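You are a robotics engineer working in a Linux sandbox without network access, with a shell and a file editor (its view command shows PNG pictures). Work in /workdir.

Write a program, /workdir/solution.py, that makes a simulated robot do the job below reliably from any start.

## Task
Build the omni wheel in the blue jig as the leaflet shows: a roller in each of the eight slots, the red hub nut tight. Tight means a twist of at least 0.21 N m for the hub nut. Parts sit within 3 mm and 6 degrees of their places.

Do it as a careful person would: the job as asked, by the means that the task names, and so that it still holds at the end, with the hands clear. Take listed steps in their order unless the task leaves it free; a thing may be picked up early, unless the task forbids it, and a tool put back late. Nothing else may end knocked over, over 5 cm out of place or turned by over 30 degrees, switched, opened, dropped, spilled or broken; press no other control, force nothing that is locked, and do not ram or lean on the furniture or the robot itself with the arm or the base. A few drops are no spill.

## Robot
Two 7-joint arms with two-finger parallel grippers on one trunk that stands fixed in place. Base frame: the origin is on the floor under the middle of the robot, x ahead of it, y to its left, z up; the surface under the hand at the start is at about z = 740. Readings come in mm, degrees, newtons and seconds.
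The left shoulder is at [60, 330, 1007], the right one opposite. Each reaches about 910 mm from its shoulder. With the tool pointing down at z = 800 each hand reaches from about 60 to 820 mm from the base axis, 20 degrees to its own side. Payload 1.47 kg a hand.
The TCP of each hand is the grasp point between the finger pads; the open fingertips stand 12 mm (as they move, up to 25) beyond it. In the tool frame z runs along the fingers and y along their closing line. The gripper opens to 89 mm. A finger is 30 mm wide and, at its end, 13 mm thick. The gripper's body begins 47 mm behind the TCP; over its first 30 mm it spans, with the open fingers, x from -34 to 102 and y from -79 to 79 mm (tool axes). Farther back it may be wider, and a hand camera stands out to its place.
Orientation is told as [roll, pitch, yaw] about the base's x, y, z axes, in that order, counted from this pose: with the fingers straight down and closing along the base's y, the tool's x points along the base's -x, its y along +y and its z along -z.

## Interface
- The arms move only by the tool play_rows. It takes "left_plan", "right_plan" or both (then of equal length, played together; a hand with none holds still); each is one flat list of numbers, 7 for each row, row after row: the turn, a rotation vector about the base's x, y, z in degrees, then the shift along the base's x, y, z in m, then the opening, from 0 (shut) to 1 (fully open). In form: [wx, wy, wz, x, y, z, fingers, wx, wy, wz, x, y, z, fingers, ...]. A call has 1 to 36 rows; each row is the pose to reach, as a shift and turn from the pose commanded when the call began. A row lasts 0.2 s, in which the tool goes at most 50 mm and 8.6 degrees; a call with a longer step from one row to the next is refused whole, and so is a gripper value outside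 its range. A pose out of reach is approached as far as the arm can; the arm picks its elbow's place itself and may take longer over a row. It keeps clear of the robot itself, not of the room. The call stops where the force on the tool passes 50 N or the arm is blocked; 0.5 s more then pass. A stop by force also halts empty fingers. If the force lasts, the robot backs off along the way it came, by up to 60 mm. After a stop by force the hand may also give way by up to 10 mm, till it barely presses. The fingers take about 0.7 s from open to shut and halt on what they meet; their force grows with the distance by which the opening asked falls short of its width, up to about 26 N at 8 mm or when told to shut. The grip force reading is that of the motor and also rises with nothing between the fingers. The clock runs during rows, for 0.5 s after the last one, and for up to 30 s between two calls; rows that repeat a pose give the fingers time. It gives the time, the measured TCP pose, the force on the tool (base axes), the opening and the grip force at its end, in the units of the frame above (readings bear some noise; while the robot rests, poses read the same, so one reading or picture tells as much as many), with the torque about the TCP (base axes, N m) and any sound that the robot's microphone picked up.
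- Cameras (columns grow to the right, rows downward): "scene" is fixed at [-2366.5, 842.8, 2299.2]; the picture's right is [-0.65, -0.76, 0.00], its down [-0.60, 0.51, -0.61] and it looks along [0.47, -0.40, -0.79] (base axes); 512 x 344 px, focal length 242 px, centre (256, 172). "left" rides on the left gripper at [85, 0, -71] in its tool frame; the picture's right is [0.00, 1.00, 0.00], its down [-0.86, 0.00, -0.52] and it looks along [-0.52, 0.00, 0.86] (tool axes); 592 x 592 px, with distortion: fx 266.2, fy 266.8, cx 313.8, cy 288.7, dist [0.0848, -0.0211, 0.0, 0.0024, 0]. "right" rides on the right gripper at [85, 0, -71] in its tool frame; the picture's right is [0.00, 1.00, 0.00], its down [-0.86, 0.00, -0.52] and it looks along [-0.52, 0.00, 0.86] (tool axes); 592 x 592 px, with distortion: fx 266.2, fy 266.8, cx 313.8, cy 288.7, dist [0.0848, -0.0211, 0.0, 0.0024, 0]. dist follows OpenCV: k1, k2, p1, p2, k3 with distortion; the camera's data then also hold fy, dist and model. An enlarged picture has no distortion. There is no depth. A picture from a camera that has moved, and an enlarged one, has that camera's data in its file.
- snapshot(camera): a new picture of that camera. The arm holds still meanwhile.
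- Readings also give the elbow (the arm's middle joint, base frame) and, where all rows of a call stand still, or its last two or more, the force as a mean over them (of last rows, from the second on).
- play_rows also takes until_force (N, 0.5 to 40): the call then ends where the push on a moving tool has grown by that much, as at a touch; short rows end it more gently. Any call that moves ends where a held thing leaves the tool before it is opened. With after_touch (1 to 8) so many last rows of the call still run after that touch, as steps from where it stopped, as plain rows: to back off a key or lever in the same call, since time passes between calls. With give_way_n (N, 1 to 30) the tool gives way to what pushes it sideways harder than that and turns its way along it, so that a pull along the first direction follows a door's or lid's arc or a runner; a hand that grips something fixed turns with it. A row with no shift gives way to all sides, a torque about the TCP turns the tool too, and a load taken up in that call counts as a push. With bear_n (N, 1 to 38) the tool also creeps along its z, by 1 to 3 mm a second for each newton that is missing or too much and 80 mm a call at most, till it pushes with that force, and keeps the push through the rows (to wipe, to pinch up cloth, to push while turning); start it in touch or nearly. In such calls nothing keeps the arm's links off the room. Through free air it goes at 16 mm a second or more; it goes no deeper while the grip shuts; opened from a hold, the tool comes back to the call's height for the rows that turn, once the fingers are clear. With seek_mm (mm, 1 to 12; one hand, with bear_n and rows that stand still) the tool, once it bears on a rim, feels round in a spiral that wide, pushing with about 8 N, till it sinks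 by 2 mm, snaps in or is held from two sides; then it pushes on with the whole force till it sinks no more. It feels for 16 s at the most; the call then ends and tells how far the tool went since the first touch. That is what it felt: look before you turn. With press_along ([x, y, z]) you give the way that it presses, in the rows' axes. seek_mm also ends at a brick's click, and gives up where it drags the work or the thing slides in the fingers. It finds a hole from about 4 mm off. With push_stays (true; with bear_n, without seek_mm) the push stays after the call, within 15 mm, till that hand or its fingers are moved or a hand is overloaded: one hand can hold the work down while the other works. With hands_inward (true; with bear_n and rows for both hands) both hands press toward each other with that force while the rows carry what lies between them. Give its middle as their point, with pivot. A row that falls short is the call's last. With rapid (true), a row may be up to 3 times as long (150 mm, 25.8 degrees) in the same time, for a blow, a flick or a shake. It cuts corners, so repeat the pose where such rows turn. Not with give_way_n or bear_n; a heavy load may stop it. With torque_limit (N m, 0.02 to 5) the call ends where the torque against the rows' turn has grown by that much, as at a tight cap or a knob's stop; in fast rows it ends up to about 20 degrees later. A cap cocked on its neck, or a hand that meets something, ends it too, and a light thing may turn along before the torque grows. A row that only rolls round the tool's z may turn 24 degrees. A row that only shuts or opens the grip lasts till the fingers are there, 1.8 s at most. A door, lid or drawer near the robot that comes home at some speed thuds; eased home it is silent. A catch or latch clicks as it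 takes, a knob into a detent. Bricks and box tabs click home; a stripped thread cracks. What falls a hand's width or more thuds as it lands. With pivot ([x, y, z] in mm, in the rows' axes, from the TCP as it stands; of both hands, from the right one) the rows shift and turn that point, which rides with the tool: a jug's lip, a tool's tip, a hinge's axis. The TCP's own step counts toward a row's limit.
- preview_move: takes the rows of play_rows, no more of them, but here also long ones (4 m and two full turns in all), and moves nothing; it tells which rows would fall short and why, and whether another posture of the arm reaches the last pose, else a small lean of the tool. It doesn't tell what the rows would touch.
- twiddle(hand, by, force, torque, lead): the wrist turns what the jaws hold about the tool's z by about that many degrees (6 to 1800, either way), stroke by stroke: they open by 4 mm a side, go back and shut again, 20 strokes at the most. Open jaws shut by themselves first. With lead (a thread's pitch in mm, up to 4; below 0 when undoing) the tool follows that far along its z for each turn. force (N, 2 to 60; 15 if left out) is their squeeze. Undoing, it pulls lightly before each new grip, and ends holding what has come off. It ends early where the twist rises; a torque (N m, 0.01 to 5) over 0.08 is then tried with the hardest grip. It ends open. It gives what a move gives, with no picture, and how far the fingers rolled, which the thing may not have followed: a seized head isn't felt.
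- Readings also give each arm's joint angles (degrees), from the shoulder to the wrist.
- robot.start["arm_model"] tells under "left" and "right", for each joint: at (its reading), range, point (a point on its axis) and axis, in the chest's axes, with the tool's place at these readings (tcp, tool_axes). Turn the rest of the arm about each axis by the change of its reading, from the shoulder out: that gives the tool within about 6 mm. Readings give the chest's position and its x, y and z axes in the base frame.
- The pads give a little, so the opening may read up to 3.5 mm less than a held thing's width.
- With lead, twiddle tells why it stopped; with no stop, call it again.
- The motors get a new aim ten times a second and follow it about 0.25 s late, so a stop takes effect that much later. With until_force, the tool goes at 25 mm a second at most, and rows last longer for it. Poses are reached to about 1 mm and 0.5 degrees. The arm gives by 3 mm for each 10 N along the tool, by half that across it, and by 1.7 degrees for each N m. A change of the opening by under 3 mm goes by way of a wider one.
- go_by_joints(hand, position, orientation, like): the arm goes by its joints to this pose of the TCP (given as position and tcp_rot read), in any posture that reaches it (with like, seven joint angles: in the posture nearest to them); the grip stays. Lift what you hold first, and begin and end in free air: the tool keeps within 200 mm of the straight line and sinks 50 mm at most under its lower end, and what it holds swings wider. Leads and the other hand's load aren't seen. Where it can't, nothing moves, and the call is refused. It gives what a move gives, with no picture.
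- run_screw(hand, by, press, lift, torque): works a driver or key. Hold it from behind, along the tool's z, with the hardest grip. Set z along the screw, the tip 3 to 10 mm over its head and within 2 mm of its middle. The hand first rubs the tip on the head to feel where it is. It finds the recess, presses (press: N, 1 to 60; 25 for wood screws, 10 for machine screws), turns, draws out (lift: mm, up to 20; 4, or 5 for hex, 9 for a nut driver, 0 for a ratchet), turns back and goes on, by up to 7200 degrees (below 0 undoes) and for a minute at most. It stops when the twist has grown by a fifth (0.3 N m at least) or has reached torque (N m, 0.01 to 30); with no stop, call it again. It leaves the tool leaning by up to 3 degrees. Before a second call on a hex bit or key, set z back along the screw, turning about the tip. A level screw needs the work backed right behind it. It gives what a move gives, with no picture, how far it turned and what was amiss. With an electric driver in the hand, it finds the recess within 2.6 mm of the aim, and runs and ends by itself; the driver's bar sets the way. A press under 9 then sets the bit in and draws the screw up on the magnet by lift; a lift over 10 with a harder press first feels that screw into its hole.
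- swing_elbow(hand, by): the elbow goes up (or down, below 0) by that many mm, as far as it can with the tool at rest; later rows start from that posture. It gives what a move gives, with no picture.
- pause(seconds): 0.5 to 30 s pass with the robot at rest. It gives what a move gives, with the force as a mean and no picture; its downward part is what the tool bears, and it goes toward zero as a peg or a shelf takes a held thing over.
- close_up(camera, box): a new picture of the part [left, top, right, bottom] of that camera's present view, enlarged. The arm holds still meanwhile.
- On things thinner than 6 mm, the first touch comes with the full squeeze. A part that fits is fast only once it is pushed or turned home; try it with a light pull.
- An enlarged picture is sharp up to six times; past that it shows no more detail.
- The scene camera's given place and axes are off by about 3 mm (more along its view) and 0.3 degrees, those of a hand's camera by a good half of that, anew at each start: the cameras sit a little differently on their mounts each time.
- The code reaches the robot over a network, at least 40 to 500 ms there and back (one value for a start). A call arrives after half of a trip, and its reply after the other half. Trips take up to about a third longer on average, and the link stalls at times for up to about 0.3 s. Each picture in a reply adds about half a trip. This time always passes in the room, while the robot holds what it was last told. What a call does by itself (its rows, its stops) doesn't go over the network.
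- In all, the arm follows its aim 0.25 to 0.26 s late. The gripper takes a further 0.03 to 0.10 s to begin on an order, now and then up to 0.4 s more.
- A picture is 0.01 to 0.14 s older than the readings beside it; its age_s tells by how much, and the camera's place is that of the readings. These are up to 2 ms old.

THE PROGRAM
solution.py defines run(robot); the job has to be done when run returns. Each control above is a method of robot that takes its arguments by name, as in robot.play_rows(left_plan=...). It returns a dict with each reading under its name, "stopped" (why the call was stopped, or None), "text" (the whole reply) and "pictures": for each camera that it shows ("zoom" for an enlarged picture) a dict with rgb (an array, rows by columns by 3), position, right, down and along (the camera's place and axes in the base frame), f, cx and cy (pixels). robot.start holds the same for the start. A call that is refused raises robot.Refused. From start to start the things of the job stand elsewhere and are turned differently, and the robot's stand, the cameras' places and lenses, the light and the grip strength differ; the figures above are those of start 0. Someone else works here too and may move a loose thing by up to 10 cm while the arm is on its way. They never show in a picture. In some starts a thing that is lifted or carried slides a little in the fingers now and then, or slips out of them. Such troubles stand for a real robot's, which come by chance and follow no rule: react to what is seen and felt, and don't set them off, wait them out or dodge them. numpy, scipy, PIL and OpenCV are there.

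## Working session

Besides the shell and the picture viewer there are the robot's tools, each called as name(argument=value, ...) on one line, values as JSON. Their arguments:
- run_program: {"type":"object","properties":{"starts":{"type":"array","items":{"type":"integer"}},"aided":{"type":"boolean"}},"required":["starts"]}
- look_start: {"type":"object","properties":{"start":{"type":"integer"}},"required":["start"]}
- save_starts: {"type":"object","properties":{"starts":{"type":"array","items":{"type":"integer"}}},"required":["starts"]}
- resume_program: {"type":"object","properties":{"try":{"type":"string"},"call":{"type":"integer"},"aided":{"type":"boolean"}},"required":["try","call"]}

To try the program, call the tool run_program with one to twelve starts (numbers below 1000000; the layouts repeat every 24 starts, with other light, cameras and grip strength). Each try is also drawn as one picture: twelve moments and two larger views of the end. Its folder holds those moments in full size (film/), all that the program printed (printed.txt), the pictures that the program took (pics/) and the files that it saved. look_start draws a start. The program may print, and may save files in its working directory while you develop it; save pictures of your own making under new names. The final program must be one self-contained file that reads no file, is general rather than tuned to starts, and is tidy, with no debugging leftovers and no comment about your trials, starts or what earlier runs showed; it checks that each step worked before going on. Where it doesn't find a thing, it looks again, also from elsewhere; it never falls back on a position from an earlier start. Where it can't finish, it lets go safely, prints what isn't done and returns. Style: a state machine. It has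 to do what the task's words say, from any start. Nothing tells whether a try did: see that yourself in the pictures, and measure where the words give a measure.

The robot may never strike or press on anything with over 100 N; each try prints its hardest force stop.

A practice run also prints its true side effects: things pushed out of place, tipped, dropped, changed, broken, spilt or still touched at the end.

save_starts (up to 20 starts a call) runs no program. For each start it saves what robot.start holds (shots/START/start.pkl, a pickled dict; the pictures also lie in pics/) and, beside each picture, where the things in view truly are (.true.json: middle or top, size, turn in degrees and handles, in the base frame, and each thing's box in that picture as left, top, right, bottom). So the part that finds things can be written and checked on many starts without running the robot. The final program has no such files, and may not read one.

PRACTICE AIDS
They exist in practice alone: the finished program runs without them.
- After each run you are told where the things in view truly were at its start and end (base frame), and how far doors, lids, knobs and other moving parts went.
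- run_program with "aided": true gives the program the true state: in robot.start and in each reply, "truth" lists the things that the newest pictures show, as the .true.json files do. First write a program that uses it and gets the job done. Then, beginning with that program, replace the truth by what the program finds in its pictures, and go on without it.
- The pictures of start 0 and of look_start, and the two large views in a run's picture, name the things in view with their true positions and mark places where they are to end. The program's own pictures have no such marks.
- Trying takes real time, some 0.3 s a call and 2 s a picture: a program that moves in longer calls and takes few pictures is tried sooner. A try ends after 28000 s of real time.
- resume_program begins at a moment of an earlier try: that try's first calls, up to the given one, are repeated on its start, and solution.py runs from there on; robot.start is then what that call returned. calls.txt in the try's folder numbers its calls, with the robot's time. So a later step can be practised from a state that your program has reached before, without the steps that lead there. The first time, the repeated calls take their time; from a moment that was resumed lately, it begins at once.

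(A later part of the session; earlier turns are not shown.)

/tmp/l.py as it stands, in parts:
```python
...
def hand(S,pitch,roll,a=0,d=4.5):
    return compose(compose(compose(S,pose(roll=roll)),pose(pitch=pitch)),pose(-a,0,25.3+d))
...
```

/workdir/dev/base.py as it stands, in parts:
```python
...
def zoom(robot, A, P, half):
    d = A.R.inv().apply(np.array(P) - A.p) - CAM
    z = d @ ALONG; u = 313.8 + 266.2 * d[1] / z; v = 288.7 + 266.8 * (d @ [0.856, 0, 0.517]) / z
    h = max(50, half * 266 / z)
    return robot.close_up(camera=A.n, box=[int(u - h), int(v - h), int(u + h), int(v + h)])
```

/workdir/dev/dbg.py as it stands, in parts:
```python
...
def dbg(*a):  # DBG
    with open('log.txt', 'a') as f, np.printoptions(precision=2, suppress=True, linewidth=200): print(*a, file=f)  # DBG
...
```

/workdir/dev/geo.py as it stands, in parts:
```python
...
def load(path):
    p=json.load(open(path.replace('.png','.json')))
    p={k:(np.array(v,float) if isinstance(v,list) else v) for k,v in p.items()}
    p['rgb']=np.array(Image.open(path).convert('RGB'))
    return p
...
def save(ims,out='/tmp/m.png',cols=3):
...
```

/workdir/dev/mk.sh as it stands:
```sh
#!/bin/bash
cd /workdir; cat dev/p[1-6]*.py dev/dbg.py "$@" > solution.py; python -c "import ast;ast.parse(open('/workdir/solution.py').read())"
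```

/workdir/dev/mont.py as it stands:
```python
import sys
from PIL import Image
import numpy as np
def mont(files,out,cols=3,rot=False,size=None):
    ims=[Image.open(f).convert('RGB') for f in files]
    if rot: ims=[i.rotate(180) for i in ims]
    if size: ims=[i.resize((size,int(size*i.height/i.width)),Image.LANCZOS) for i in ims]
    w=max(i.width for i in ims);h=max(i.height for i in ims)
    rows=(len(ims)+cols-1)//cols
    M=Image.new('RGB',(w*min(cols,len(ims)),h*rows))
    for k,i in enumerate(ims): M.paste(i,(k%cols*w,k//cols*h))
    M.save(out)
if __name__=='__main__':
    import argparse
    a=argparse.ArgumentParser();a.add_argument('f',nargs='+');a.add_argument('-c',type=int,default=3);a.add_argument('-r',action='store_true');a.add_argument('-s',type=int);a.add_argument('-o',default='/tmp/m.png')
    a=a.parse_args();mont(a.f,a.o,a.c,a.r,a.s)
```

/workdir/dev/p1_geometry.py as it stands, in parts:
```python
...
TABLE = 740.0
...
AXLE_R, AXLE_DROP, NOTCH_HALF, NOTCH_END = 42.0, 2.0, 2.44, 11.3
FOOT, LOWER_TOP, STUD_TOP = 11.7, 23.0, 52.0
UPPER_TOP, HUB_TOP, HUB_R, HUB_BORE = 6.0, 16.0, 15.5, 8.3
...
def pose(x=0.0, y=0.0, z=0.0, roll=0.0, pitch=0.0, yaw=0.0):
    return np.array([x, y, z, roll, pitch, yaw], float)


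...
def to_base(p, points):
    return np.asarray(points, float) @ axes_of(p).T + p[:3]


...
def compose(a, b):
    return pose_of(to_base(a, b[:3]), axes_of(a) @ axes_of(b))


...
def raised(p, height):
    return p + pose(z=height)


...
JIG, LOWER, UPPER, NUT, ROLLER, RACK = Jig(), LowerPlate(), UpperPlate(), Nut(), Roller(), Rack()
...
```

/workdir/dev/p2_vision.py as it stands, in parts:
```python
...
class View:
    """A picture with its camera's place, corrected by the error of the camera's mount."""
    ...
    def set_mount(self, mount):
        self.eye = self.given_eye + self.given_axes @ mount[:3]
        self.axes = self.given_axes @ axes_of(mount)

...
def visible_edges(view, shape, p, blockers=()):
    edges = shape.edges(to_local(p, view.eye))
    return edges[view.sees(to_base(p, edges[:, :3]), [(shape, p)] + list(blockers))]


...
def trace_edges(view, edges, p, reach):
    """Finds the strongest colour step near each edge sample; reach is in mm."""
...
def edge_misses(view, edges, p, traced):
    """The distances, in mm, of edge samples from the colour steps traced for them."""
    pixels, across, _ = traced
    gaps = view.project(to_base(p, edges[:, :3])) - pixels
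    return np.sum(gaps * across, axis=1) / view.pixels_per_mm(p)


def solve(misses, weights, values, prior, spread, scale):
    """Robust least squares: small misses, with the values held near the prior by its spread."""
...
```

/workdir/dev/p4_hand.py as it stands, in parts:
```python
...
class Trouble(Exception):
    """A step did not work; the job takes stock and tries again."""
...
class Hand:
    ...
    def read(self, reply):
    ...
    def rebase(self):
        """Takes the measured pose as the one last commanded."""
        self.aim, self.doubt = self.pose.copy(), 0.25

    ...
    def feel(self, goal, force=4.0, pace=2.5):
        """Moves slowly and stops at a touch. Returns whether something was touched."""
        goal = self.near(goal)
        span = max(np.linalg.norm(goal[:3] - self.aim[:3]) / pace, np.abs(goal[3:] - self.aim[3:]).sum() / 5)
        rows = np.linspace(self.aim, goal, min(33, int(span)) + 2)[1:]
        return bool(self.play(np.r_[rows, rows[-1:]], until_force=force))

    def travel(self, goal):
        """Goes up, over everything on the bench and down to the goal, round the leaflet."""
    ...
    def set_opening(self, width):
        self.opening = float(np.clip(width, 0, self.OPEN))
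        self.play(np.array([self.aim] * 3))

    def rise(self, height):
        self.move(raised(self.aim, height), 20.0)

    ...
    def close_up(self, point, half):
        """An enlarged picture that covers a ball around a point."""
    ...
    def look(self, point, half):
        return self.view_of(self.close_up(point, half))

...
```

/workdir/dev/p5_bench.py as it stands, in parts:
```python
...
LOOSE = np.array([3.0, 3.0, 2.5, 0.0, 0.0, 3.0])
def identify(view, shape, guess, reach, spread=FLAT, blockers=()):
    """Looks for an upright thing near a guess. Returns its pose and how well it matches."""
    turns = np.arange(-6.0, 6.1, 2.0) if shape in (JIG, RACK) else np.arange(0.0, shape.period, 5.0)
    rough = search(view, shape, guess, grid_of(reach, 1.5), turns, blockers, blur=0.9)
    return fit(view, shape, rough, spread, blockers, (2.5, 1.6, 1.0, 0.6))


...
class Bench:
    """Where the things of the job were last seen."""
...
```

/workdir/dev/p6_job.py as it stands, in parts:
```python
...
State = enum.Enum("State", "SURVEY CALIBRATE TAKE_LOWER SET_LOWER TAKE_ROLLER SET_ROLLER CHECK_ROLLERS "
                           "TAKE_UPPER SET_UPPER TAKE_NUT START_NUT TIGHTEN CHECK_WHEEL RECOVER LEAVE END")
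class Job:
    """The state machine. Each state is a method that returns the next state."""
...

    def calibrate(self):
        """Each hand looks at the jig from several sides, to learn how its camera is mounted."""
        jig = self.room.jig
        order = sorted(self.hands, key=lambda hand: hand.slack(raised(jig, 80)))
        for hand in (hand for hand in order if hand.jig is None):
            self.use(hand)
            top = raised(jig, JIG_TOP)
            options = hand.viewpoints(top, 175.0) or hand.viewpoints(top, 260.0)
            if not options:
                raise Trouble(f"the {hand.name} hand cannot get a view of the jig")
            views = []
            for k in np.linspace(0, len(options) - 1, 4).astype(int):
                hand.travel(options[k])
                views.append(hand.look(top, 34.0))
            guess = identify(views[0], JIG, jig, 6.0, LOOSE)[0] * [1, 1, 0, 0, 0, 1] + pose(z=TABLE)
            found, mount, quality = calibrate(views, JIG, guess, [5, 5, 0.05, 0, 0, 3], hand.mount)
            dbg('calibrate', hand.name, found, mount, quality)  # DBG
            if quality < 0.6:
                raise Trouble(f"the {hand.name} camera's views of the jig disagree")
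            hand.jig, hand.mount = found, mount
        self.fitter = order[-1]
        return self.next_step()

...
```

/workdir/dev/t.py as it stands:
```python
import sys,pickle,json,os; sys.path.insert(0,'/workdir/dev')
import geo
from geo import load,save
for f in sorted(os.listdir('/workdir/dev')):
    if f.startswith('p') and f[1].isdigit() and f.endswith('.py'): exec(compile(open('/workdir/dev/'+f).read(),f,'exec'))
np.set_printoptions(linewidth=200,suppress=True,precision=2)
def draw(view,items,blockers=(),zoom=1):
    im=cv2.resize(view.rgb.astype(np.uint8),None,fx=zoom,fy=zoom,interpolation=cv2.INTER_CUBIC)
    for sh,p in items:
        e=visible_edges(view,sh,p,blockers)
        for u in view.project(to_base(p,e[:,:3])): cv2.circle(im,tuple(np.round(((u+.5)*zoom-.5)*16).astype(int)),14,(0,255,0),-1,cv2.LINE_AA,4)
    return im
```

```bash
cd /workdir; grep '^  #' runs/010_start0/log.txt | awk -F'#' '{split($2,a," "); if ((a[1]>=29&&a[1]<=68)||a[1]>=155) print}' | sed 's/  */ /g' | cut -c1-260; cd runs/010_start0; python ../../dev/mont.py k0035_load.jpg k0041_wheel.jpg k0043_roller.jpg k0049_load.jpg k0049_wheel.jpg k0148_wheel.jpg k0162_upper.jpg k0170_load.jpg -c 4 -s 440 2>&1 | tail -1; ls | tr '\n' ' '
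```

```text
 #29 62.5 l [578.4 -3. 833.3 0. 0. 210. ] err [ 0.2 0.2 0. 0.1 -0.1 0.3] F [-0.8 -0.2 0.7] T [-0.01, 0.01, -0.04] w 31.7 
 #31 65.1 l [581. -2.7 805.4 0. 0. 210. ] err [-0.2 0.4 -0. 0. -0.1 -0.3] F [-0.5 0.3 -0.5] T [0.02, -0.02, 0.0] w 31.7 
 #32 66.7 l [581. -2.7 791.4 0. 0. 210. ] err [ 0.7 -0. -0.2 -0.1 0.2 0.1] F [-0.2 0.5 -0.2] T [-0.08, -0.01, -0.01] w 31.7 {'until_force': 5.0} 
 #33 68.1 l [581.2 -2.7 791.3 -0. 0.1 210. ] err [ 0.3 -0.8 0.2 0. 0.1 0.1] F [ 0.7 -0.8 -0.6] T [-0.01, -0.05, -0.03] w 16.2 
 #34 69.7 l [581.3 -2.9 806.4 -0. 0.1 210.1] err [ 0.5 0. 0. -0.1 0.1 0. ] F [ 0. -0.1 -1.3] T [0.0, 0.03, 0.0] w 16.2 
 #35 72.6 l [680.8 50.1 834.1 -0.1 0.2 177.7] err [-0. -0.8 0.1 -0.1 -0.2 -0.2] F [ 0.8 -0.4 -0.8] T [0.0, -0.03, -0.02] w 16.2 
 #37 74.5 l [680.1 51.1 831.5 0.1 0.2 177.7] err [-0.4 0.5 0.1 0. 0.2 0.3] F [-0.3 -0.2 -0.9] T [0.01, 0.0, 0.01] w 16.2 
 #38 77.5 l [680.1 51.1 811.3 0.1 0.2 177.7] err [ 0.3 -1. 3.1 0.1 0.2 0.3] F [ 0.6 -0.6 1.3] T [-0.05, 0.05, -0.04] w 16.2 {'until_force': 4.0} ["stopped in row 12 (left hand): the force on the tool changed by as much as was asked; the commanded pose now lies
 #39 78.9 l [680.4 50.1 814.4 0.2 0.4 178. ] err [0. 0. 0. 0. 0. 0.] F [ 0.3 0.2 -0.5] T [0.02, 0.0, 0.0] w 32.2 
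 #40 80.9 l [680.4 50.1 869.4 0.2 0.4 178. ] err [-0.2 0.1 -0.4 0. 0. 0. ] F [-0.3 0.5 -0.2] T [0.02, 0.01, 0.05] w 32.2 
 #42 85.6 l [ 420. 420. 1000. 0. 0. 216.3] err [-0.3 0.3 0.3 0.2 0.1 0.1] F [-0.3 0.4 -0.2] T [-0.02, -0.01, -0.01] w 32.2 
 #43 89.3 r [ 538. -121.5 832. 0. 0. -262.6] err [ 0.3 -0.3 -0.2 0.1 -0.2 -0.2] F [ 0.5 0.9 -0.2] T [0.01, -0.01, 0.01] w 19.0 
 #45 91.4 r [ 537.3 -122.7 804. 0. 0. -262.6] err [-0.5 0.2 0.3 -0.2 0.2 0.3] F [-0.3 0.8 0.7] T [0.01, 0.0, 0.03] w 19.0 
 #46 93.0 r [ 537.3 -122.7 790. 0. -0. -262.6] err [ 0. -0. -0.1 -0.1 0.2 -0.2] F [0.2 0. 0.2] T [0.02, 0.0, 0.01] w 19.0 {'until_force': 5.0} 
 #47 94.5 r [ 537.3 -122.7 789.9 -0. 0.1 -262.7] err [ 0.2 -0.1 0.4 -0.2 0.1 -0.1] F [ 0.9 -0.1 0.7] T [0.01, -0.04, 0.0] w 10.1 
 #48 96.4 r [ 537.4 -122.7 808.1 -0.1 0.1 -262.7] err [-0.5 0.5 -0.5 -0. 0.1 -0.1] F [-0.2 0.1 0.3] T [0.03, 0.01, 0.01] w 10.1 
 #49 99.5 r [ 680.7 8.7 839. 0. 0. -269.8] err [ 0.5 -0.6 -0.6 0.2 -0.1 0.1] F [-0.5 -0.4 -0.1] T [0.02, -0.01, -0.01] w 10.1 
 #51 101.8 r [ 680.2 9.3 830.1 0. 0. -269.6] err [ 0.5 0.2 0.4 0.2 -0.1 -0.1] F [-0.4 0.7 -1.1] T [-0.02, 0.02, -0.02] w 10.1 
 #52 104.4 r [ 680.2 9.3 812.4 0. 0. -269.6] err [-0.1 -0.9 1.3 -0.3 0.4 -0.2] F [ 0.6 -3. 1.9] T [-0.1, -0.04, -0.04] w 10.1 {'until_force': 4.0} 
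 #53 105.6 r [ 680.2 9. 812.9 -0.1 0.2 -269.6] err [-0.2 0.9 -0.1 -0.2 0.2 0.3] F [-0.1 -0.1 0.5] T [-0.01, 0.0, -0.02] w 15.2 
 #54 107.4 r [ 680.1 9.2 854.9 -0.2 0.2 -269.5] err [-0. 0.4 -0.3 -0. 0.2 0.2] F [0.3 0.7 0.7] T [0.0, -0.01, 0.0] w 15.2 
 #56 110.2 r [ 664.3 -127. 832. 0. 0. -256.8] err [-0.4 -0.8 0.2 0. -0.3 -0.3] F [-0.3 -0.5 0.1] T [-0.03, -0.04, -0.02] w 19.1 
 #58 112.5 r [ 664.7 -125.6 804. 0. 0. -256.5] err [-0.2 0.7 -0.1 0. -0.3 -0.1] F [ 0.2 -0.1 -0.1] T [-0.01, 0.0, 0.02] w 19.1 
 #59 114.1 r [ 664.7 -125.6 790. 0. -0. -256.5] err [ 0.2 0.9 -0.5 -0.1 0.4 0.2] F [0.3 0.6 0.1] T [0.03, 0.01, 0.01] w 19.1 {'until_force': 5.0} 
 #60 115.5 r [ 664.8 -125.3 789.8 -0. 0.2 -256.5] err [ 0.1 0.6 -0.3 -0.1 0.2 0.2] F [ 0.5 1. -0.5] T [0.0, -0.02, -0.03] w 10.1 
 #61 117.3 r [ 664.8 -125.1 807.7 -0.1 0.2 -256.4] err [-0.5 0.1 0.3 -0. 0.2 0.1] F [-0.1 0.4 0.2] T [-0.01, 0.0, 0.01] w 10.1 
 #62 121.2 r [ 636.6 50.4 838.3 0. 0. -179.6] err [ 0. -0.1 0.6 0.1 0. -0.1] F [-0.7 0.1 0.5] T [0.02, 0.0, -0.04] w 10.1 
 #64 123.5 r [ 636.1 51.2 829.8 0. 0. -179.8] err [-0.4 0.1 -0.6 0.1 0. 0.1] F [-0.8 -0.3 0.6] T [0.02, 0.0, 0.01] w 10.1 
 #65 126.1 r [ 636.1 51.2 812.1 0. 0. -179.8] err [ 0.4 0.1 -0.3 0.1 0. 0.1] F [ 0.3 -0.4 0.9] T [0.02, 0.0, 0.0] w 10.1 {'until_force': 4.0} 
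 #66 127.7 r [ 636.3 51.3 812. 0. 0. -179.7] err [ 0.2 0. -0.2 0.1 0. 0. ] F [ 0. -0.2 -0.2] T [0.0, 0.01, -0.03] w 15.0 
 #67 129.5 r [ 636.3 51.3 853.9 0.1 0. -179.7] err [ 0.3 0.1 -0.1 0. 0. 0. ] F [-0.9 0.4 0. ] T [0.01, 0.01, 0.01] w 15.0 
 #155 289.0 l [581.2 156.2 788.2 0.1 0.1 170.1] err [ 0.7 -0.3 0.2 0. 0. 0.1] F [ 0.4 -0.4 -0.7] T [0.0, 0.0, -0.01] w 31.9 
 #156 291.6 l [680.2 50.5 857.3 0.1 0.1 157.1] err [ 0.1 -0.2 -0.3 -0.2 -0.2 -0.1] F [ 0.2 -0.5 -0.9] T [0.05, -0.01, 0.0] w 31.9 
 #158 293.6 l [679.9 51. 854.4 0.2 0. 157.1] err [ 0.1 -0. 0.2 0.1 -0.3 -0.1] F [ 0.7 0. -2.1] T [-0.01, 0.01, 0.02] w 31.9 
 #159 298.2 l [679.9 51. 816.9 0.2 0. 157.1] err [ 0.4 -0.3 2.3 0.1 0.3 -0.1] F [ 0.2 -1.6 3.2] T [-0.03, -0.01, 0.0] w 31.9 {'until_force': 6.0} 
 #160 300.1 l [680.1 50.9 818. 0.2 0.1 157.1] err [ 0.2 -0.3 1.3 -0. 0.1 -0.1] F [ 0.9 -0.3 -0.1] T [0.01, -0.03, -0.02] w 39.8 
 #161 302.1 l [680.2 50.8 873.4 0.2 0.2 157. ] err [-0.2 0.9 -1.3 -0. 0. -0. ] F [ 0.2 0.3 -0.1] T [0.01, 0.02, 0.0] w 39.8 
 #163 305.9 l [716.2 332.1 809.7 0. 0. 160. ] err [-0.8 0.3 -1. 0.2 0. -0.1] F [ 0.4 -0.6 -1.2] T [0.0, 0.02, 0.01] w 47.7 
 #165 308.2 l [717.3 331.6 788.1 0. 0. 160. ] err [ 0.5 -0.1 0.3 0.2 0. -0.1] F [-0.2 0.2 0.3] T [0.01, 0.02, 0.02] w 47.7 
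 #166 310.2 l [717.3 331.6 767.9 0. 0. 160. ] err [ 0.3 -0. -0.1 -0.3 0.1 0.4] F [-1. 0.5 -0.3] T [-0.01, 0.03, 0.04] w 47.7 {'until_force': 5.0} 
 #167 311.8 l [717.4 331.6 767.9 -0.1 0. 160.2] err [ 0.2 -0. 0.1 -0.2 0.1 0.2] F [-0.1 0.2 0.5] T [0.01, -0.01, 0.01] w 31.4 
 #168 313.4 l [717.5 331.6 782.9 -0.2 0.1 160.2] err [-0.1 0.3 -0.4 -0.1 0. 0.2] F [ 0.1 0.4 -0.4] T [0.03, -0.01, 0.02] w 31.4 
 #169 316.9 l [681. 51. 852.6 -0.3 0.1 160.2] err [-0.6 -0.2 -0.4 0. -0. -0.2] F [ 0. 0.9 -1.6] T [0.0, 0.0, 0.0] w 31.4 
 #171 318.8 l [680.9 51.6 849.5 1.2 0.2 159.5] err [ 0.9 -0.4 0.4 -0. -0.1 0.2] F [-0.1 0.2 -0.8] T [0.01, 0.03, 0.0] w 31.4 
 #172 320.6 l [680.9 51.6 840. 1.2 0.2 159.5] err [-0.2 -0.6 0.5 0.2 -0.1 0.2] F [-1.3 -0.9 1.1] T [-0.1, 0.03, 0.05] w 31.4 {'until_force': 3.0} 
FileNotFoundError: [Errno 2] No such file or directory: 'k0035_load.jpg'
calls.txt film film.png k0005_scan.jpg k0006_scan.jpg k0007_scan.jpg k0008_scan.jpg k0009_scan.jpg k0010_scan.jpg k0030_pick.jpg k0036_load.jpg k0041_wheel.jpg k0044_roller.jpg k0050_load.jpg k0050_wheel.jpg k0055_seated.jpg k0057_roller.jpg k0063_load.jpg k0063_wheel.jpg k0068_seated.jpg k0070_roller.jpg k0076_load.jpg k0076_wheel.jpg k0081_seated.jpg k0083_roller.jpg k0089_load.jpg k0089_wheel.jpg k0094_seated.jpg k0096_roller.jpg k0102_load.jpg k0102_wheel.jpg k0107_seated.jpg k0109_roller.jpg k0115_load.jpg k0115_wheel.jpg k0120_seated.jpg k0122_roller.jpg k0128_load.jpg k0128_wheel.jpg k0133_seated.jpg k0135_roller.jpg k0141_load.jpg k0141_wheel.jpg k0146_seated.jpg k0149_wheel.jpg k0151_pick.jpg k0157_load.jpg k0162_upper.jpg k0164_pick.jpg k0170_load.jpg log.txt pics printed.txt solution.py 
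```

```bash
cd /workdir/runs/010_start0; python ../../dev/mont.py k0036_load.jpg k0044_roller.jpg k0050_load.jpg k0115_load.jpg k0122_roller.jpg k0149_wheel.jpg k0162_upper.jpg k0170_load.jpg -c 4 -s 440; grep '#38 ' log.txt; sed -n 36,42p calls.txt | cut -c1-300
```

```text
  #38 77.5 l [680.1  51.1 811.3   0.1   0.2 177.7] err [ 0.3 -1.   3.1  0.1  0.2  0.3] F [ 0.6 -0.6  1.3] T [-0.05, 0.05, -0.04] w 16.2 {'until_force': 4.0} ["stopped in row 12 (left hand): the force on the tool changed by as much as was asked; the commanded pose now lies on the row's line, as far along as the tool got"]
36 72.7 s close_up
37 74.5 s play_rows
38 77.5 s play_rows
39 78.9 s play_rows
40 80.9 s play_rows
41 81.0 s close_up
42 85.6 s play_rows
```

View /tmp/m.png

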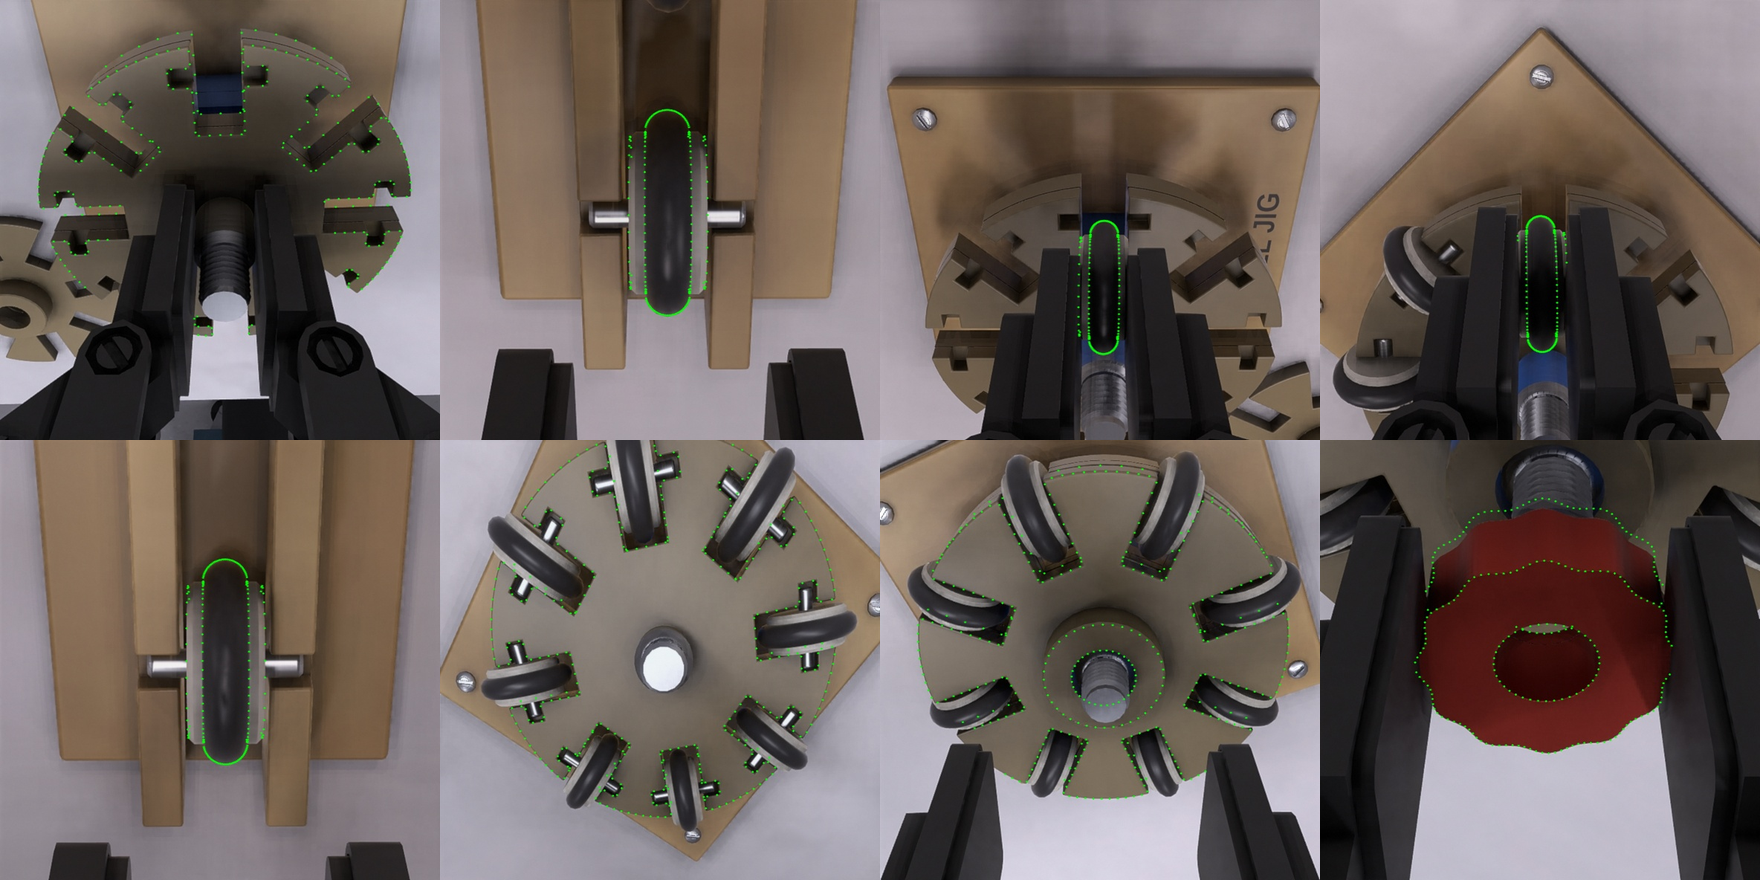

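```bash
cd /workdir; cat > /tmp/x.py <<'E'
STOP=True
def run(robot):
    def show(tag, r):
        text = [l[:400] for l in r['text'].split('\n') if not l.startswith(('time', 'left_', 'right_', 'chest'))]
        print(tag, r['time'], r['left_position'], r['left_tcp_rot'], r['left_contact_force'], r['left_torque'], r['left_width'], r['left_joint angles'][6], text, [k for k in r if not k.startswith(('left','right','chest'))])
    def rows(l, **k): return robot.play_rows(left_plan=[float(v) for r in l for v in r], **k)
    show('feel', rows([[0,0,0,0,0,-0.001*k,0] for k in range(1,8)], until_force=3.0))
    show('pause', robot.pause(seconds=0.5))
    robot.close_up(camera='left', box=[230,240,400,410])
    show('tw', robot.twiddle(hand='left', by=360, lead=2.0, torque=0.3))
    robot.close_up(camera='left', box=[230,240,400,410])
    show('tw', robot.twiddle(hand='left', by=1800, lead=2.0, torque=0.3))
    robot.close_up(camera='left', box=[230,240,400,410])
    show('tw', robot.twiddle(hand='left', by=1800, lead=2.0, torque=0.3))
    robot.close_up(camera='left', box=[230,240,400,410])
E
dev/mk.sh /tmp/x.py
```

```text
(no output)
```

resume_program(try="010_start0", call=172)

```text
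start 0: the program ran to its end; ended at 327 s after 9 calls; force stops 0; side effects: none; picture: runs/011_start0/film.png
truly, at the start (base frame, mm): lower spoke plate middle [581.0, -4.0, 766.0], turned -58.0 degrees; upper spoke plate middle [581.0, 156.0, 748.0], turned 59.0 degrees; wheel roller middle [538.0, -123.0, 761.0], turned 7.0 degrees; wheel roller middle [544.0, -167.0, 761.0], turned 7.0 degrees; wheel roller middle [549.0, -211.0, 761.0], turned 7.0 degrees; wheel roller middle [555.0, -254.0, 761.0], turned 7.0 degrees; wheel roller middle [666.0, -126.0, 761.0], turned 13.0 degrees; wheel roller middle [676.0, -169.0, 761.0], turned 13.0 degrees; wheel roller middle [686.0, -212.0, 761.0], turned 13.0 degrees; wheel roller middle [696.0, -255.0, 761.0], turned 13.0 degrees; hub nut middle [717.0, 331.0, 746.0], turned -79.0 degrees; roller rack middle [546.0, -189.0, 751.0], turned -83.0 degrees; roller rack middle [681.0, -191.0, 751.0], turned -77.0 degrees; leaflet middle [968.0, -79.0, 873.0], turned -70.0 degrees
truly, at the end (base frame, mm): lower spoke plate middle [680.0, 49.0, 789.0], turned -90.0 degrees; upper spoke plate middle [581.0, 156.0, 748.0], turned 59.0 degrees; wheel roller middle [681.0, 8.0, 783.0], turned 1.0 degrees; wheel roller middle [650.0, 20.0, 783.0], turned -45.0 degrees; wheel roller middle [681.0, 91.0, 783.0], turned 0.0 degrees; wheel roller middle [710.0, 20.0, 783.0], turned 45.0 degrees; wheel roller middle [638.0, 50.0, 783.0], turned 90.0 degrees; wheel roller middle [651.0, 79.0, 783.0], turned 45.0 degrees; wheel roller middle [710.0, 80.0, 783.0], turned -44.0 degrees; wheel roller middle [722.0, 50.0, 783.0], turned 90.0 degrees; hub nut middle [717.0, 331.0, 746.0], turned -79.0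 degrees; roller rack middle [680.0, -191.0, 751.0], turned -77.0 degrees; roller rack middle [546.0, -189.0, 751.0], turned -83.0 degrees; leaflet middle [968.0, -79.0, 873.0], turned -70.0 degrees; orange ball middle [835.0, 312.0, 765.0], turned 157.0 degrees; ball dish middle [835.0, 312.0, 749.0], turned -107.0 degrees
feel 319.2 [680.5, 52.5, 855.5] [1.1, 0.3, 159.6] [0.9, 0.4, -0.9] [-0.02, 0.0, -0.01] 0.0 -3.2 ["left joints allow a turn about the tool's z of: [190.0, -190.0]"] ['stopped', 'text', 'time', 'pictures']
pause 320.3 [680.5, 52.6, 855.6] [1.1, 0.3, 159.6] [-0.7, -0.8, 0.9] [0.0, -0.01, -0.03] 0.0 -3.1 [] ['stopped', 'text', 'time', 'pictures']
tw 322.6 [680.5, 52.6, 855.6] [1.1, 0.3, 159.6] [-0.2, -0.5, 0.3] [0.0, 0.0, 0.0] 0.0 -3.1 ['fingers rolled: 0.0', 'strokes: 0', 'stopped: the jaws are shut, and hold nothing'] ['stopped', 'text', 'time', 'fingers rolled', 'strokes', 'pictures']
tw 324.9 [680.5, 52.6, 855.5] [1.1, 0.3, 159.6] [-0.2, 0.4, 0.3] [-0.01, -0.02, 0.0] 0.0 -3.1 ['fingers rolled: 0.0', 'strokes: 0', 'stopped: the jaws are shut, and hold nothing'] ['stopped', 'text', 'time', 'fingers rolled', 'strokes', 'pictures']
tw 327.2 [680.5, 52.6, 855.6] [1.1, 0.3, 159.6] [0.4, 0.7, -0.6] [0.03, 0.0, -0.02] 0.0 -3.1 ['fingers rolled: 0.0', 'strokes: 0', 'stopped: the jaws are shut, and hold nothing'] ['stopped', 'text', 'time', 'fingers rolled', 'strokes', 'pictures']
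```

```bash
cd /workdir; cat > /tmp/x.py <<'E'
STOP=False
def show(hand, tag, r):
    hand.read(r); hand.rebase(); n = hand.name
    text = [l[:400] for l in r['text'].split('\n') if not l.startswith(('time', 'left_', 'right_', 'chest'))]
    print(tag, r['time'], r[n+'_position'], r[n+'_tcp_rot'], r[n+'_contact_force'], r[n+'_torque'], r[n+'_width'], r[n+'_joint angles'][6], text)
def _take_roller(self):
    dbg(np.array(self.fitter.eyes))
    return State.TAKE_UPPER
def _tighten(self):
    h = self.fitter; robot = self.robot
    h.feel(raised(h.aim, -7), 3.0, 1.0); show(h, 'feel', h.reply); print(compose(h.pose, h.load.hold), self.wheel)
    h.close_up(raised(self.wheel, STUD_TOP), 30)
    for by in (360, 1800, 1800):
        show(h, 'tw', robot.twiddle(hand=h.name, by=by, lead=2.0, torque=0.3))
        h.close_up(raised(self.wheel, STUD_TOP), 30)
    h.load = None; h.opening = 48; h.set_opening(48); h.rise(40)
    h.close_up(raised(self.wheel, STUD_TOP), 30)
    return State.LEAVE
Job.take_roller = _take_roller; Job.tighten = _tighten
E
sed -i 's/^FOOT, LOWER_TOP, STUD_TOP = 11.7, 23.0, 52.0/FOOT, LOWER_TOP, STUD_TOP = 11.3, 23.0, 52.0/' dev/p1_geometry.py; dev/mk.sh /tmp/x.py
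```

```text
(no output)
```

run_program(starts=[0])

```text
start 0: the program ran to its end; ended at 36 s after 19 calls; force stops 0; side effects: none; picture: runs/012_start0/film.png
truly, at the start (base frame, mm): lower spoke plate middle [581.0, -4.0, 766.0], turned -58.0 degrees; upper spoke plate middle [581.0, 156.0, 748.0], turned 59.0 degrees; wheel roller middle [538.0, -123.0, 761.0], turned 7.0 degrees; wheel roller middle [544.0, -167.0, 761.0], turned 7.0 degrees; wheel roller middle [549.0, -211.0, 761.0], turned 7.0 degrees; wheel roller middle [555.0, -254.0, 761.0], turned 7.0 degrees; wheel roller middle [666.0, -126.0, 761.0], turned 13.0 degrees; wheel roller middle [676.0, -169.0, 761.0], turned 13.0 degrees; wheel roller middle [686.0, -212.0, 761.0], turned 13.0 degrees; wheel roller middle [696.0, -255.0, 761.0], turned 13.0 degrees; hub nut middle [717.0, 331.0, 746.0], turned -79.0 degrees; roller rack middle [546.0, -189.0, 751.0], turned -83.0 degrees; roller rack middle [681.0, -191.0, 751.0], turned -77.0 degrees; leaflet middle [968.0, -79.0, 873.0], turned -70.0 degrees
truly, at the end (base frame, mm): lower spoke plate middle [581.0, -4.0, 766.0], turned -58.0 degrees; upper spoke plate middle [581.0, 156.0, 748.0], turned 59.0 degrees; wheel roller middle [538.0, -123.0, 761.0], turned 7.0 degrees; wheel roller middle [544.0, -167.0, 761.0], turned 7.0 degrees; wheel roller middle [666.0, -126.0, 761.0], turned 13.0 degrees; wheel roller middle [676.0, -169.0, 761.0], turned 13.0 degrees; wheel roller middle [686.0, -212.0, 761.0], turned 13.0 degrees; wheel roller middle [696.0, -255.0, 761.0], turned 13.0 degrees; hub nut middle [717.0, 331.0, 746.0], turned -79.0 degrees; roller rack middle [681.0, -191.0, 751.0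], turned -77.0 degrees; roller rack middle [546.0, -189.0, 751.0], turned -83.0 degrees; leaflet middle [968.0, -79.0, 873.0], turned -70.0 degrees; orange ball middle [835.0, 312.0, 765.0], turned 157.0 degrees; ball dish middle [835.0, 312.0, 749.0], turned -107.0 degrees
CALIBRATE: the right camera's views of the jig disagree
Not done: the lower plate, 8 rollers, the upper plate, the hub nut, tightening, the last check
```

```bash
cd /workdir; grep -v '^  #' runs/012_start0/log.txt | tail -n 32; ls runs/012_start0/pics | grep png | tail -5
```

```text
STATE SURVEY 0
leaflet [ 874.95 -110.    740.      0.      0.     19.5 ]
scan left jig [677.59  49.76] [678.9   49.74 736.99   0.     0.     0.01] [1.0]
scan left rack [ 675.19 -185.76] [ 679.29 -191.27  737.59    0.     -0.    -76.84] [0.84]
  seat 0 0.89
  seat 1 0.83
  seat 2 0.72
  seat 3 0.88
scan left upper plate [572.93 157.92] [579.17 156.13 738.41  -0.     0.    13.55] [0.5, 0.93]
scan left lower plate [574.88  -4.19] [578.4   -3.04 738.71   0.     0.    32.41] [0.89, 0.22]
scan left hub nut [715.46 331.71] [716.07 332.08 736.98  -0.     0.    10.85] [0.8]
scan right rack [ 546.53 -188.18] [ 546.37 -186.94  744.2     0.     -0.    -82.64] [0.81]
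  seat 0 0.89
  seat 1 1.0
  seat 2 1.0
  seat 3 0.89
STATE CALIBRATE 10
calibrate right [680.06  50.56 740.01   0.    -0.     0.22] [-0.52 -1.57  1.55 -0.   -0.24 -0.14] 0.5928646326065063
TROUBLE the right camera's views of the jig disagree
STATE RECOVER 19
012_zoom.png
016_zoom.png
019_zoom.png
021_zoom.png
024_zoom.png
```

```bash
cd /workdir; cat > /tmp/c4.py <<'E'
exec(open('/workdir/dev/t.py').read())
import glob
fs=sorted(glob.glob('runs/012_start0/pics/*zoom.png'))[-4:]; print(fs)
vs=[View(load(f)) for f in fs]
jig=pose(678.9,49.74,740)
for v in vs: print(identify(v,JIG,jig,6.,LOOSE))
guess = identify(vs[0], JIG, jig, 6.0, LOOSE)[0] * [1, 1, 0, 0, 0, 1] + pose(z=TABLE)
p,m,q=calibrate(vs,JIG,guess,[5,5,.05,0,0,3],np.zeros(6)); print(p,m,q)
save([draw(v,[(JIG,p)])[::2,::2] for v in vs],cols=4)
E
python /tmp/c4.py
```

```text
['runs/012_start0/pics/016_zoom.png', 'runs/012_start0/pics/019_zoom.png', 'runs/012_start0/pics/021_zoom.png', 'runs/012_start0/pics/024_zoom.png']
(array([679.69,  51.36, 743.91,  -0.  ,  -0.  ,   0.09]), 1.0)
(array([680.76,  48.7 , 743.4 ,   0.  ,  -0.  ,   0.29]), 0.9868420958518982)
(array([677.52,  49.52, 743.86,  -0.  ,   0.  ,   0.17]), 1.0)
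(array([678.17,  52.22, 743.35,   0.  ,   0.  ,   0.08]), 1.0)
[680.06  50.56 740.01   0.    -0.     0.22] [-0.52 -1.57  1.55 -0.   -0.24 -0.14] 0.5928744673728943
```

```bash
cd /workdir; python - <<'E'
s=open('dev/p2_vision.py').read()
a=s.index('def calibrate(')
s=s[:a]+'''def fit_mount(sightings, shape, guess, spread):
    """Fits a thing's pose and the error of the camera's mount to its poses as seen in several views."""
    data = []
    for view, p in sightings:
        edges = visible_edges(view, shape, p)
        data.append((view, edges, trace_edges(view, edges, p, 0.6)))

    def misses(values):
        for seen, _, _ in data:
            seen.set_mount(values[6:])
        return np.concatenate([edge_misses(seen, e, values[:6], traced) for seen, e, traced in data])

    weights = np.concatenate([traced[2] for _, _, traced in data])
    values = prior = np.r_[guess, np.zeros(6)]
    for scale in (5.0, 1.0, 0.3):
        values = solve(misses, weights, values, prior, np.r_[spread, 2.0, 2.0, 3.0, 0.25, 0.25, 0.25], scale)
    return values[:6], values[6:], float(np.mean(weights * (np.abs(misses(values)) < 0.4)))
'''
open('dev/p2_vision.py','w').write(s)
s=open('dev/p6_job.py').read()
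a=s.index("            views = []\n"); b=s.index("            dbg('calibrate'")
s=s[:a]+'''            sightings = []
            for k in np.linspace(0, len(options) - 1, 4).astype(int):
                hand.travel(options[k])
                view = hand.look(top, 36.0)
                found, quality = identify(view, JIG, jig, 9.0, LOOSE)
                if quality > Bench.SURE[JIG]:
                    sightings.append((view, found))
            if len(sightings) < 3:
                raise Trouble(f"the {hand.name} camera does not make out the jig")
            found, mount, quality = fit_mount(sightings, JIG, jig, [5, 5, 0.05, 0, 0, 3])
'''+s[b:]
open('dev/p6_job.py','w').write(s)
E
sed -i 's/^guess = identify.*//; s/^p,m,q=calibrate.*/p,m,q=fit_mount([(v,identify(v,JIG,jig,9.,LOOSE)[0]) for v in vs],JIG,jig,[5,5,.05,0,0,3]); print(p,m,q)/' /tmp/c4.py; python /tmp/c4.py | tail -1; dev/mk.sh /tmp/x.py
```

```text
[679.37  50.32 740.     0.     0.     0.02] [-1.44 -3.37  2.48 -0.13 -0.1   0.1 ] 1.0
```

run_program(starts=[0])

```text
start 0: the program ran to its end; ended at 297 s after 80 calls; force stops 0; side effects: none; picture: runs/013_start0/film.png
truly, at the start (base frame, mm): lower spoke plate middle [581.0, -4.0, 766.0], turned -58.0 degrees; upper spoke plate middle [581.0, 156.0, 748.0], turned 59.0 degrees; wheel roller middle [538.0, -123.0, 761.0], turned 7.0 degrees; wheel roller middle [544.0, -167.0, 761.0], turned 7.0 degrees; wheel roller middle [549.0, -211.0, 761.0], turned 7.0 degrees; wheel roller middle [555.0, -254.0, 761.0], turned 7.0 degrees; wheel roller middle [666.0, -126.0, 761.0], turned 13.0 degrees; wheel roller middle [676.0, -169.0, 761.0], turned 13.0 degrees; wheel roller middle [686.0, -212.0, 761.0], turned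 13.0 degrees; wheel roller middle [696.0, -255.0, 761.0], turned 13.0 degrees; hub nut middle [717.0, 331.0, 746.0], turned -79.0 degrees; roller rack middle [546.0, -189.0, 751.0], turned -83.0 degrees; roller rack middle [681.0, -191.0, 751.0], turned -77.0 degrees; leaflet middle [968.0, -79.0, 873.0], turned -70.0 degrees
truly, at the end (base frame, mm): lower spoke plate middle [680.0, 50.0, 789.0], turned 1.0 degrees; upper spoke plate middle [680.0, 50.0, 794.0], turned 47.0 degrees; wheel roller middle [538.0, -123.0, 761.0], turned 7.0 degrees; wheel roller middle [544.0, -167.0, 761.0], turned 7.0 degrees; wheel roller middle [549.0, -211.0, 761.0], turned 7.0 degrees; wheel roller middle [555.0, -254.0, 761.0], turned 7.0 degrees; wheel roller middle [666.0, -126.0, 761.0], turned 13.0 degrees; wheel roller middle [676.0, -169.0, 761.0], turned 13.0 degrees; wheel roller middle [686.0, -212.0, 761.0], turned 13.0 degrees; wheel roller middle [696.0, -255.0, 761.0], turned 13.0 degrees; hub nut middle [680.0, 50.0, 808.0], turned -94.0 degrees; roller rack middle [681.0, -191.0, 751.0], turned -77.0 degrees; roller rack middle [546.0, -189.0, 751.0], turned -83.0 degrees; leaflet middle [968.0, -79.0, 873.0], turned -70.0 degrees; orange ball middle [835.0, 312.0, 765.0], turned 157.0 degrees; ball dish middle [835.0, 312.0, 749.0], turned -107.0 degrees
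feel 134.1 [680.3, 51.0, 840.1] [1.1, 0.6, 159.1] [-0.8, -1.2, 0.2] [-0.05, -0.02, -0.04] 31.1 -8.3 ["left joints allow a turn about the tool's z of: [180.0, -190.0]", "stopped in row 5 (left hand): the force on the tool changed by as much as was asked; the commanded pose now lies on the row's line, as far along as the tool got"]
[ 6.80577128e+02  4.99467163e+01  8.13069114e+02 -3.49361652e-01
  2.68143565e-02  1.01581104e+01] [ 6.80551395e+02  5.10891418e+01  7.63637928e+02 -1.20494865e-02
  4.49149765e-02  9.00495456e+01]
tw 162.4 [679.7, 50.8, 839.2] [1.0, 0.1, 158.8] [-0.5, -0.1, -0.5] [-0.01, -0.01, -0.01] 47.5 -2.7 ['fingers rolled: 360.0', 'strokes: 4']
tw 226.1 [679.3, 51.2, 836.9] [-1.1, -0.2, -11.9] [0.2, 0.7, -0.1] [-0.04, 0.01, 0.0] 46.4 -156.5 ['fingers rolled: 1070.0', 'strokes: 7']
tw 293.4 [680.0, 50.4, 836.0] [1.0, -0.3, -177.1] [-0.3, -0.4, 1.0] [0.01, 0.01, 0.02] 46.4 25.9 ['fingers rolled: 755.0', 'strokes: 7', 'stopped: the twist at the wrist rose to the torque asked for']
Not done: 8 rollers, tightening, the last check
```

```bash
cd /workdir; grep -v '^  #' runs/013_start0/log.txt | tail -n 28; ls runs/013_start0/pics | grep png | tail -5
```

```text
wheel left [680.16  50.81 763.64  -0.01   0.04  90.05] 0.89
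STATE TAKE_ROLLER 46
[[-84.6    0.9   70.1    0.04 -31.12  -0.07]
 [-85.57   1.49  69.69  -0.   -31.15  -0.02]
 [-85.55   1.59  69.69  -0.01 -31.16  -0.01]
 [-85.55   1.59  69.69  -0.   -31.16  -0.02]
 [-85.55   1.59  69.69  -0.   -31.16  -0.01]
 [-85.55   1.59  69.69  -0.01 -31.16  -0.01]
 [-85.55   1.59  69.69  -0.01 -31.16  -0.01]
 [-84.8    0.87  69.74   0.   -31.12   0.01]
 [-84.56  -0.36  70.14  -0.02 -31.16  -0.03]
 [-85.51  -0.14  70.35  -0.07 -31.12  -0.01]
 [-85.73   0.83  69.8   -0.01 -31.11   0.01]
 [-85.22  -0.69  69.85  -0.05 -31.21   0.04]
 [-85.59  -0.33  70.4   -0.08 -31.12   0.02]]
STATE TAKE_UPPER 46
pick upper plate [579.17 156.16 740.     0.     0.    13.55] [581.06 156.28 740.2   -0.     0.    13.71] 0.9
STATE SET_UPPER 52
load upper plate [  -0.22   -0.36  -33.2    -0.23    0.21 -156.39] -> [  -0.64    0.67  -33.24   -0.21    0.1  -156.13] 0.87
lowered [680.19  50.12 786.26  -0.24  -0.21  -0.13] target [680.16  50.81 786.64  -0.01   0.04 360.05] [ 1.6 -2.7  2.9]
upper [680.55  51.09 786.69  -0.1    0.01  90.04] [680.16  50.81 786.64  -0.01   0.04  90.05] 0.83
STATE TAKE_NUT 59
pick hub nut [716.09 332.09 740.    -0.     0.    10.79] [717.42 331.54 740.1   -0.     0.    10.89] 0.87
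STATE START_NUT 65
load hub nut [  -0.09   -0.41  -27.4     0.12    0.39 -149.21] -> [  -0.35    0.37  -27.05    0.9    -0.03 -148.94] 0.81
lowered [679.77  50.05 813.27  -0.13   0.01  10.16] target [680.55  51.09 815.64  -0.01   0.04 370.05] [-0.9 -1.1 -0.7]
STATE TIGHTEN 69
STATE LEAVE 80
090_zoom.png
093_zoom.png
096_zoom.png
099_zoom.png
102_zoom.png
```

```bash
cd /workdir; cat > /tmp/e.py <<'E'
exec(open('/workdir/dev/t.py').read())
import glob,re
run='runs/010_start0'
calls=[l.split() for l in open(run+'/calls.txt')]
zc=[int(c[0]) for c in calls if c and c[-1]=='close_up']
fs=sorted(glob.glob(run+'/pics/*zoom.json')); print(len(zc),len(fs))
P={}
for l in open(run+'/log.txt'):
    m=re.match(r'  #(\d+) \S+ (\w) \[(.*?)\] err \[(.*?)\]',l)
    if m: P[int(m[1])]=(m[2],np.array(m[3].split(),float)+np.array(m[4].split(),float))
for c,f in zip(zc,fs):
    if c-1 not in P: continue
    h,p=P[c-1]; j=json.load(open(f)); off=np.array(j['position'])-to_base(p,[-85,0,70.5])
    print(c,h,p.round(0),off)
E
python /tmp/e.py; cd runs/013_start0/pics; python ../../../dev/mont.py 090_zoom.png 093_zoom.png 096_zoom.png 099_zoom.png 102_zoom.png -c 5 -s 350
```

```text
47 47
13 r [720.  36. 889.   8. -14.   1.] [-0.97  0.72  0.97]
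15 r [670.  41. 856.   7.   4. -88.] [-0.9   0.66  1.15]
17 r [ 620.   82.  877.    0.    0. -208.] [-0.51  0.18  0.95]
19 r [ 671.   46.  857.   -4.   -7. -298.] [-0.96  0.21  1.19]
22 l [731.  62. 883.  -4.  -7.   6.] [ 0.31  0.75 -0.18]
24 l [679.  53. 859.   0.  -0.  95.] [ 0.37  0.49 -0.5 ]
26 l [625.  12. 877.   0.  -0. 216.] [ 0.05  0.56 -0.5 ]
28 l [680.  47. 858.  -0.   0. 306.] [ 0.29  0.56 -0.45]
30 l [579.  -3. 833.   0.  -0. 210.] [ 0.37  0.85 -0.45]
36 l [681.  49. 834.  -0.   0. 178.] [ 0.39  0.65 -0.3 ]
41 l [680.  50. 869.   0.   0. 178.] [ 0.34  0.7  -0.49]
44 r [ 538. -122.  832.    0.   -0. -263.] [-0.91  0.26  1.1 ]
50 r [ 681.    8.  838.    0.   -0. -270.] [-0.99  0.32  1.25]
55 r [ 680.   10.  855.   -0.    0. -269.] [-0.79  0.3   0.91]
57 r [ 664. -128.  832.    0.   -0. -257.] [-1.46  0.31  1.25]
63 r [ 637.   50.  839.    0.    0. -180.] [-0.7   0.73  1.  ]
68 r [ 637.   51.  854.    0.    0. -180.] [-0.6   0.33  0.8 ]
70 r [ 544. -165.  832.   -0.    0.  -83.] [-0.71  0.64  1.  ]
76 r [ 650.   21.  840.    0.    0. -135.] [-0.6   0.37  0.95]
81 r [ 649.   22.  855.    0.    0. -136.] [-0.85  0.52  1.15]
83 r [ 674. -170.  832.    0.    0.  -77.] [-0.57  0.7   1.25]
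89 r [649.  80. 839.   2.  -0. -46.] [-0.7   0.29  0.8 ]
94 r [649.  82. 854.   2.  -0. -47.] [-0.82  0.16  0.98]
96 r [ 548. -202.  834.    0.    0.  -82.] [-0.72  0.85  1.05]
102 r [680.  92. 842.   0.  16. -92.] [-0.6   0.66  1.13]
107 r [681.  92. 856.  -0.  16. -91.] [-0.52  0.67  1.41]
109 r [ 683. -205.  834.    0.    0.  -77.] [-0.63  0.72  1.  ]
115 r [ 709.   80.  842.    0.   16. -135.] [-0.84  0.39  0.89]
120 r [ 710.   80.  856.   -0.   16. -135.] [-0.6   0.78  1.22]
122 r [ 696. -263.  834.    0.    0.  -77.] [-0.79  0.75  1.2 ]
128 r [720.  50. 841.   0. -16.   0.] [-0.71  0.8   1.11]
133 r [719.  51. 858.   0. -16.   1.] [-0.79  0.41  0.96]
135 r [ 554. -260.  834.   -0.    0.  -82.] [-0.64  0.63  0.75]
141 r [709.  20. 842.   2. -16. -44.] [-0.99  0.64  1.3 ]
146 r [707.  21. 858.   2. -16. -45.] [-0.82  0.65  0.81]
149 l [624.  11. 883.  -0.  -0. 215.] [ 0.2   0.59 -0.35]
151 l [579. 156. 816.   0.   0. 170.] [ 0.27  0.87 -0.45]
157 l [680.  50. 857.  -0.  -0. 157.] [ 0.29  0.87 -0.45]
162 l [680.  52. 872.   0.   0. 157.] [ 0.39  0.69 -0.5 ]
164 l [715. 332. 809.   0.   0. 160.] [ 0.49  0.58 -0.4 ]
170 l [680.  51. 852.  -0.   0. 160.] [ 0.37  0.58 -0.35]
```

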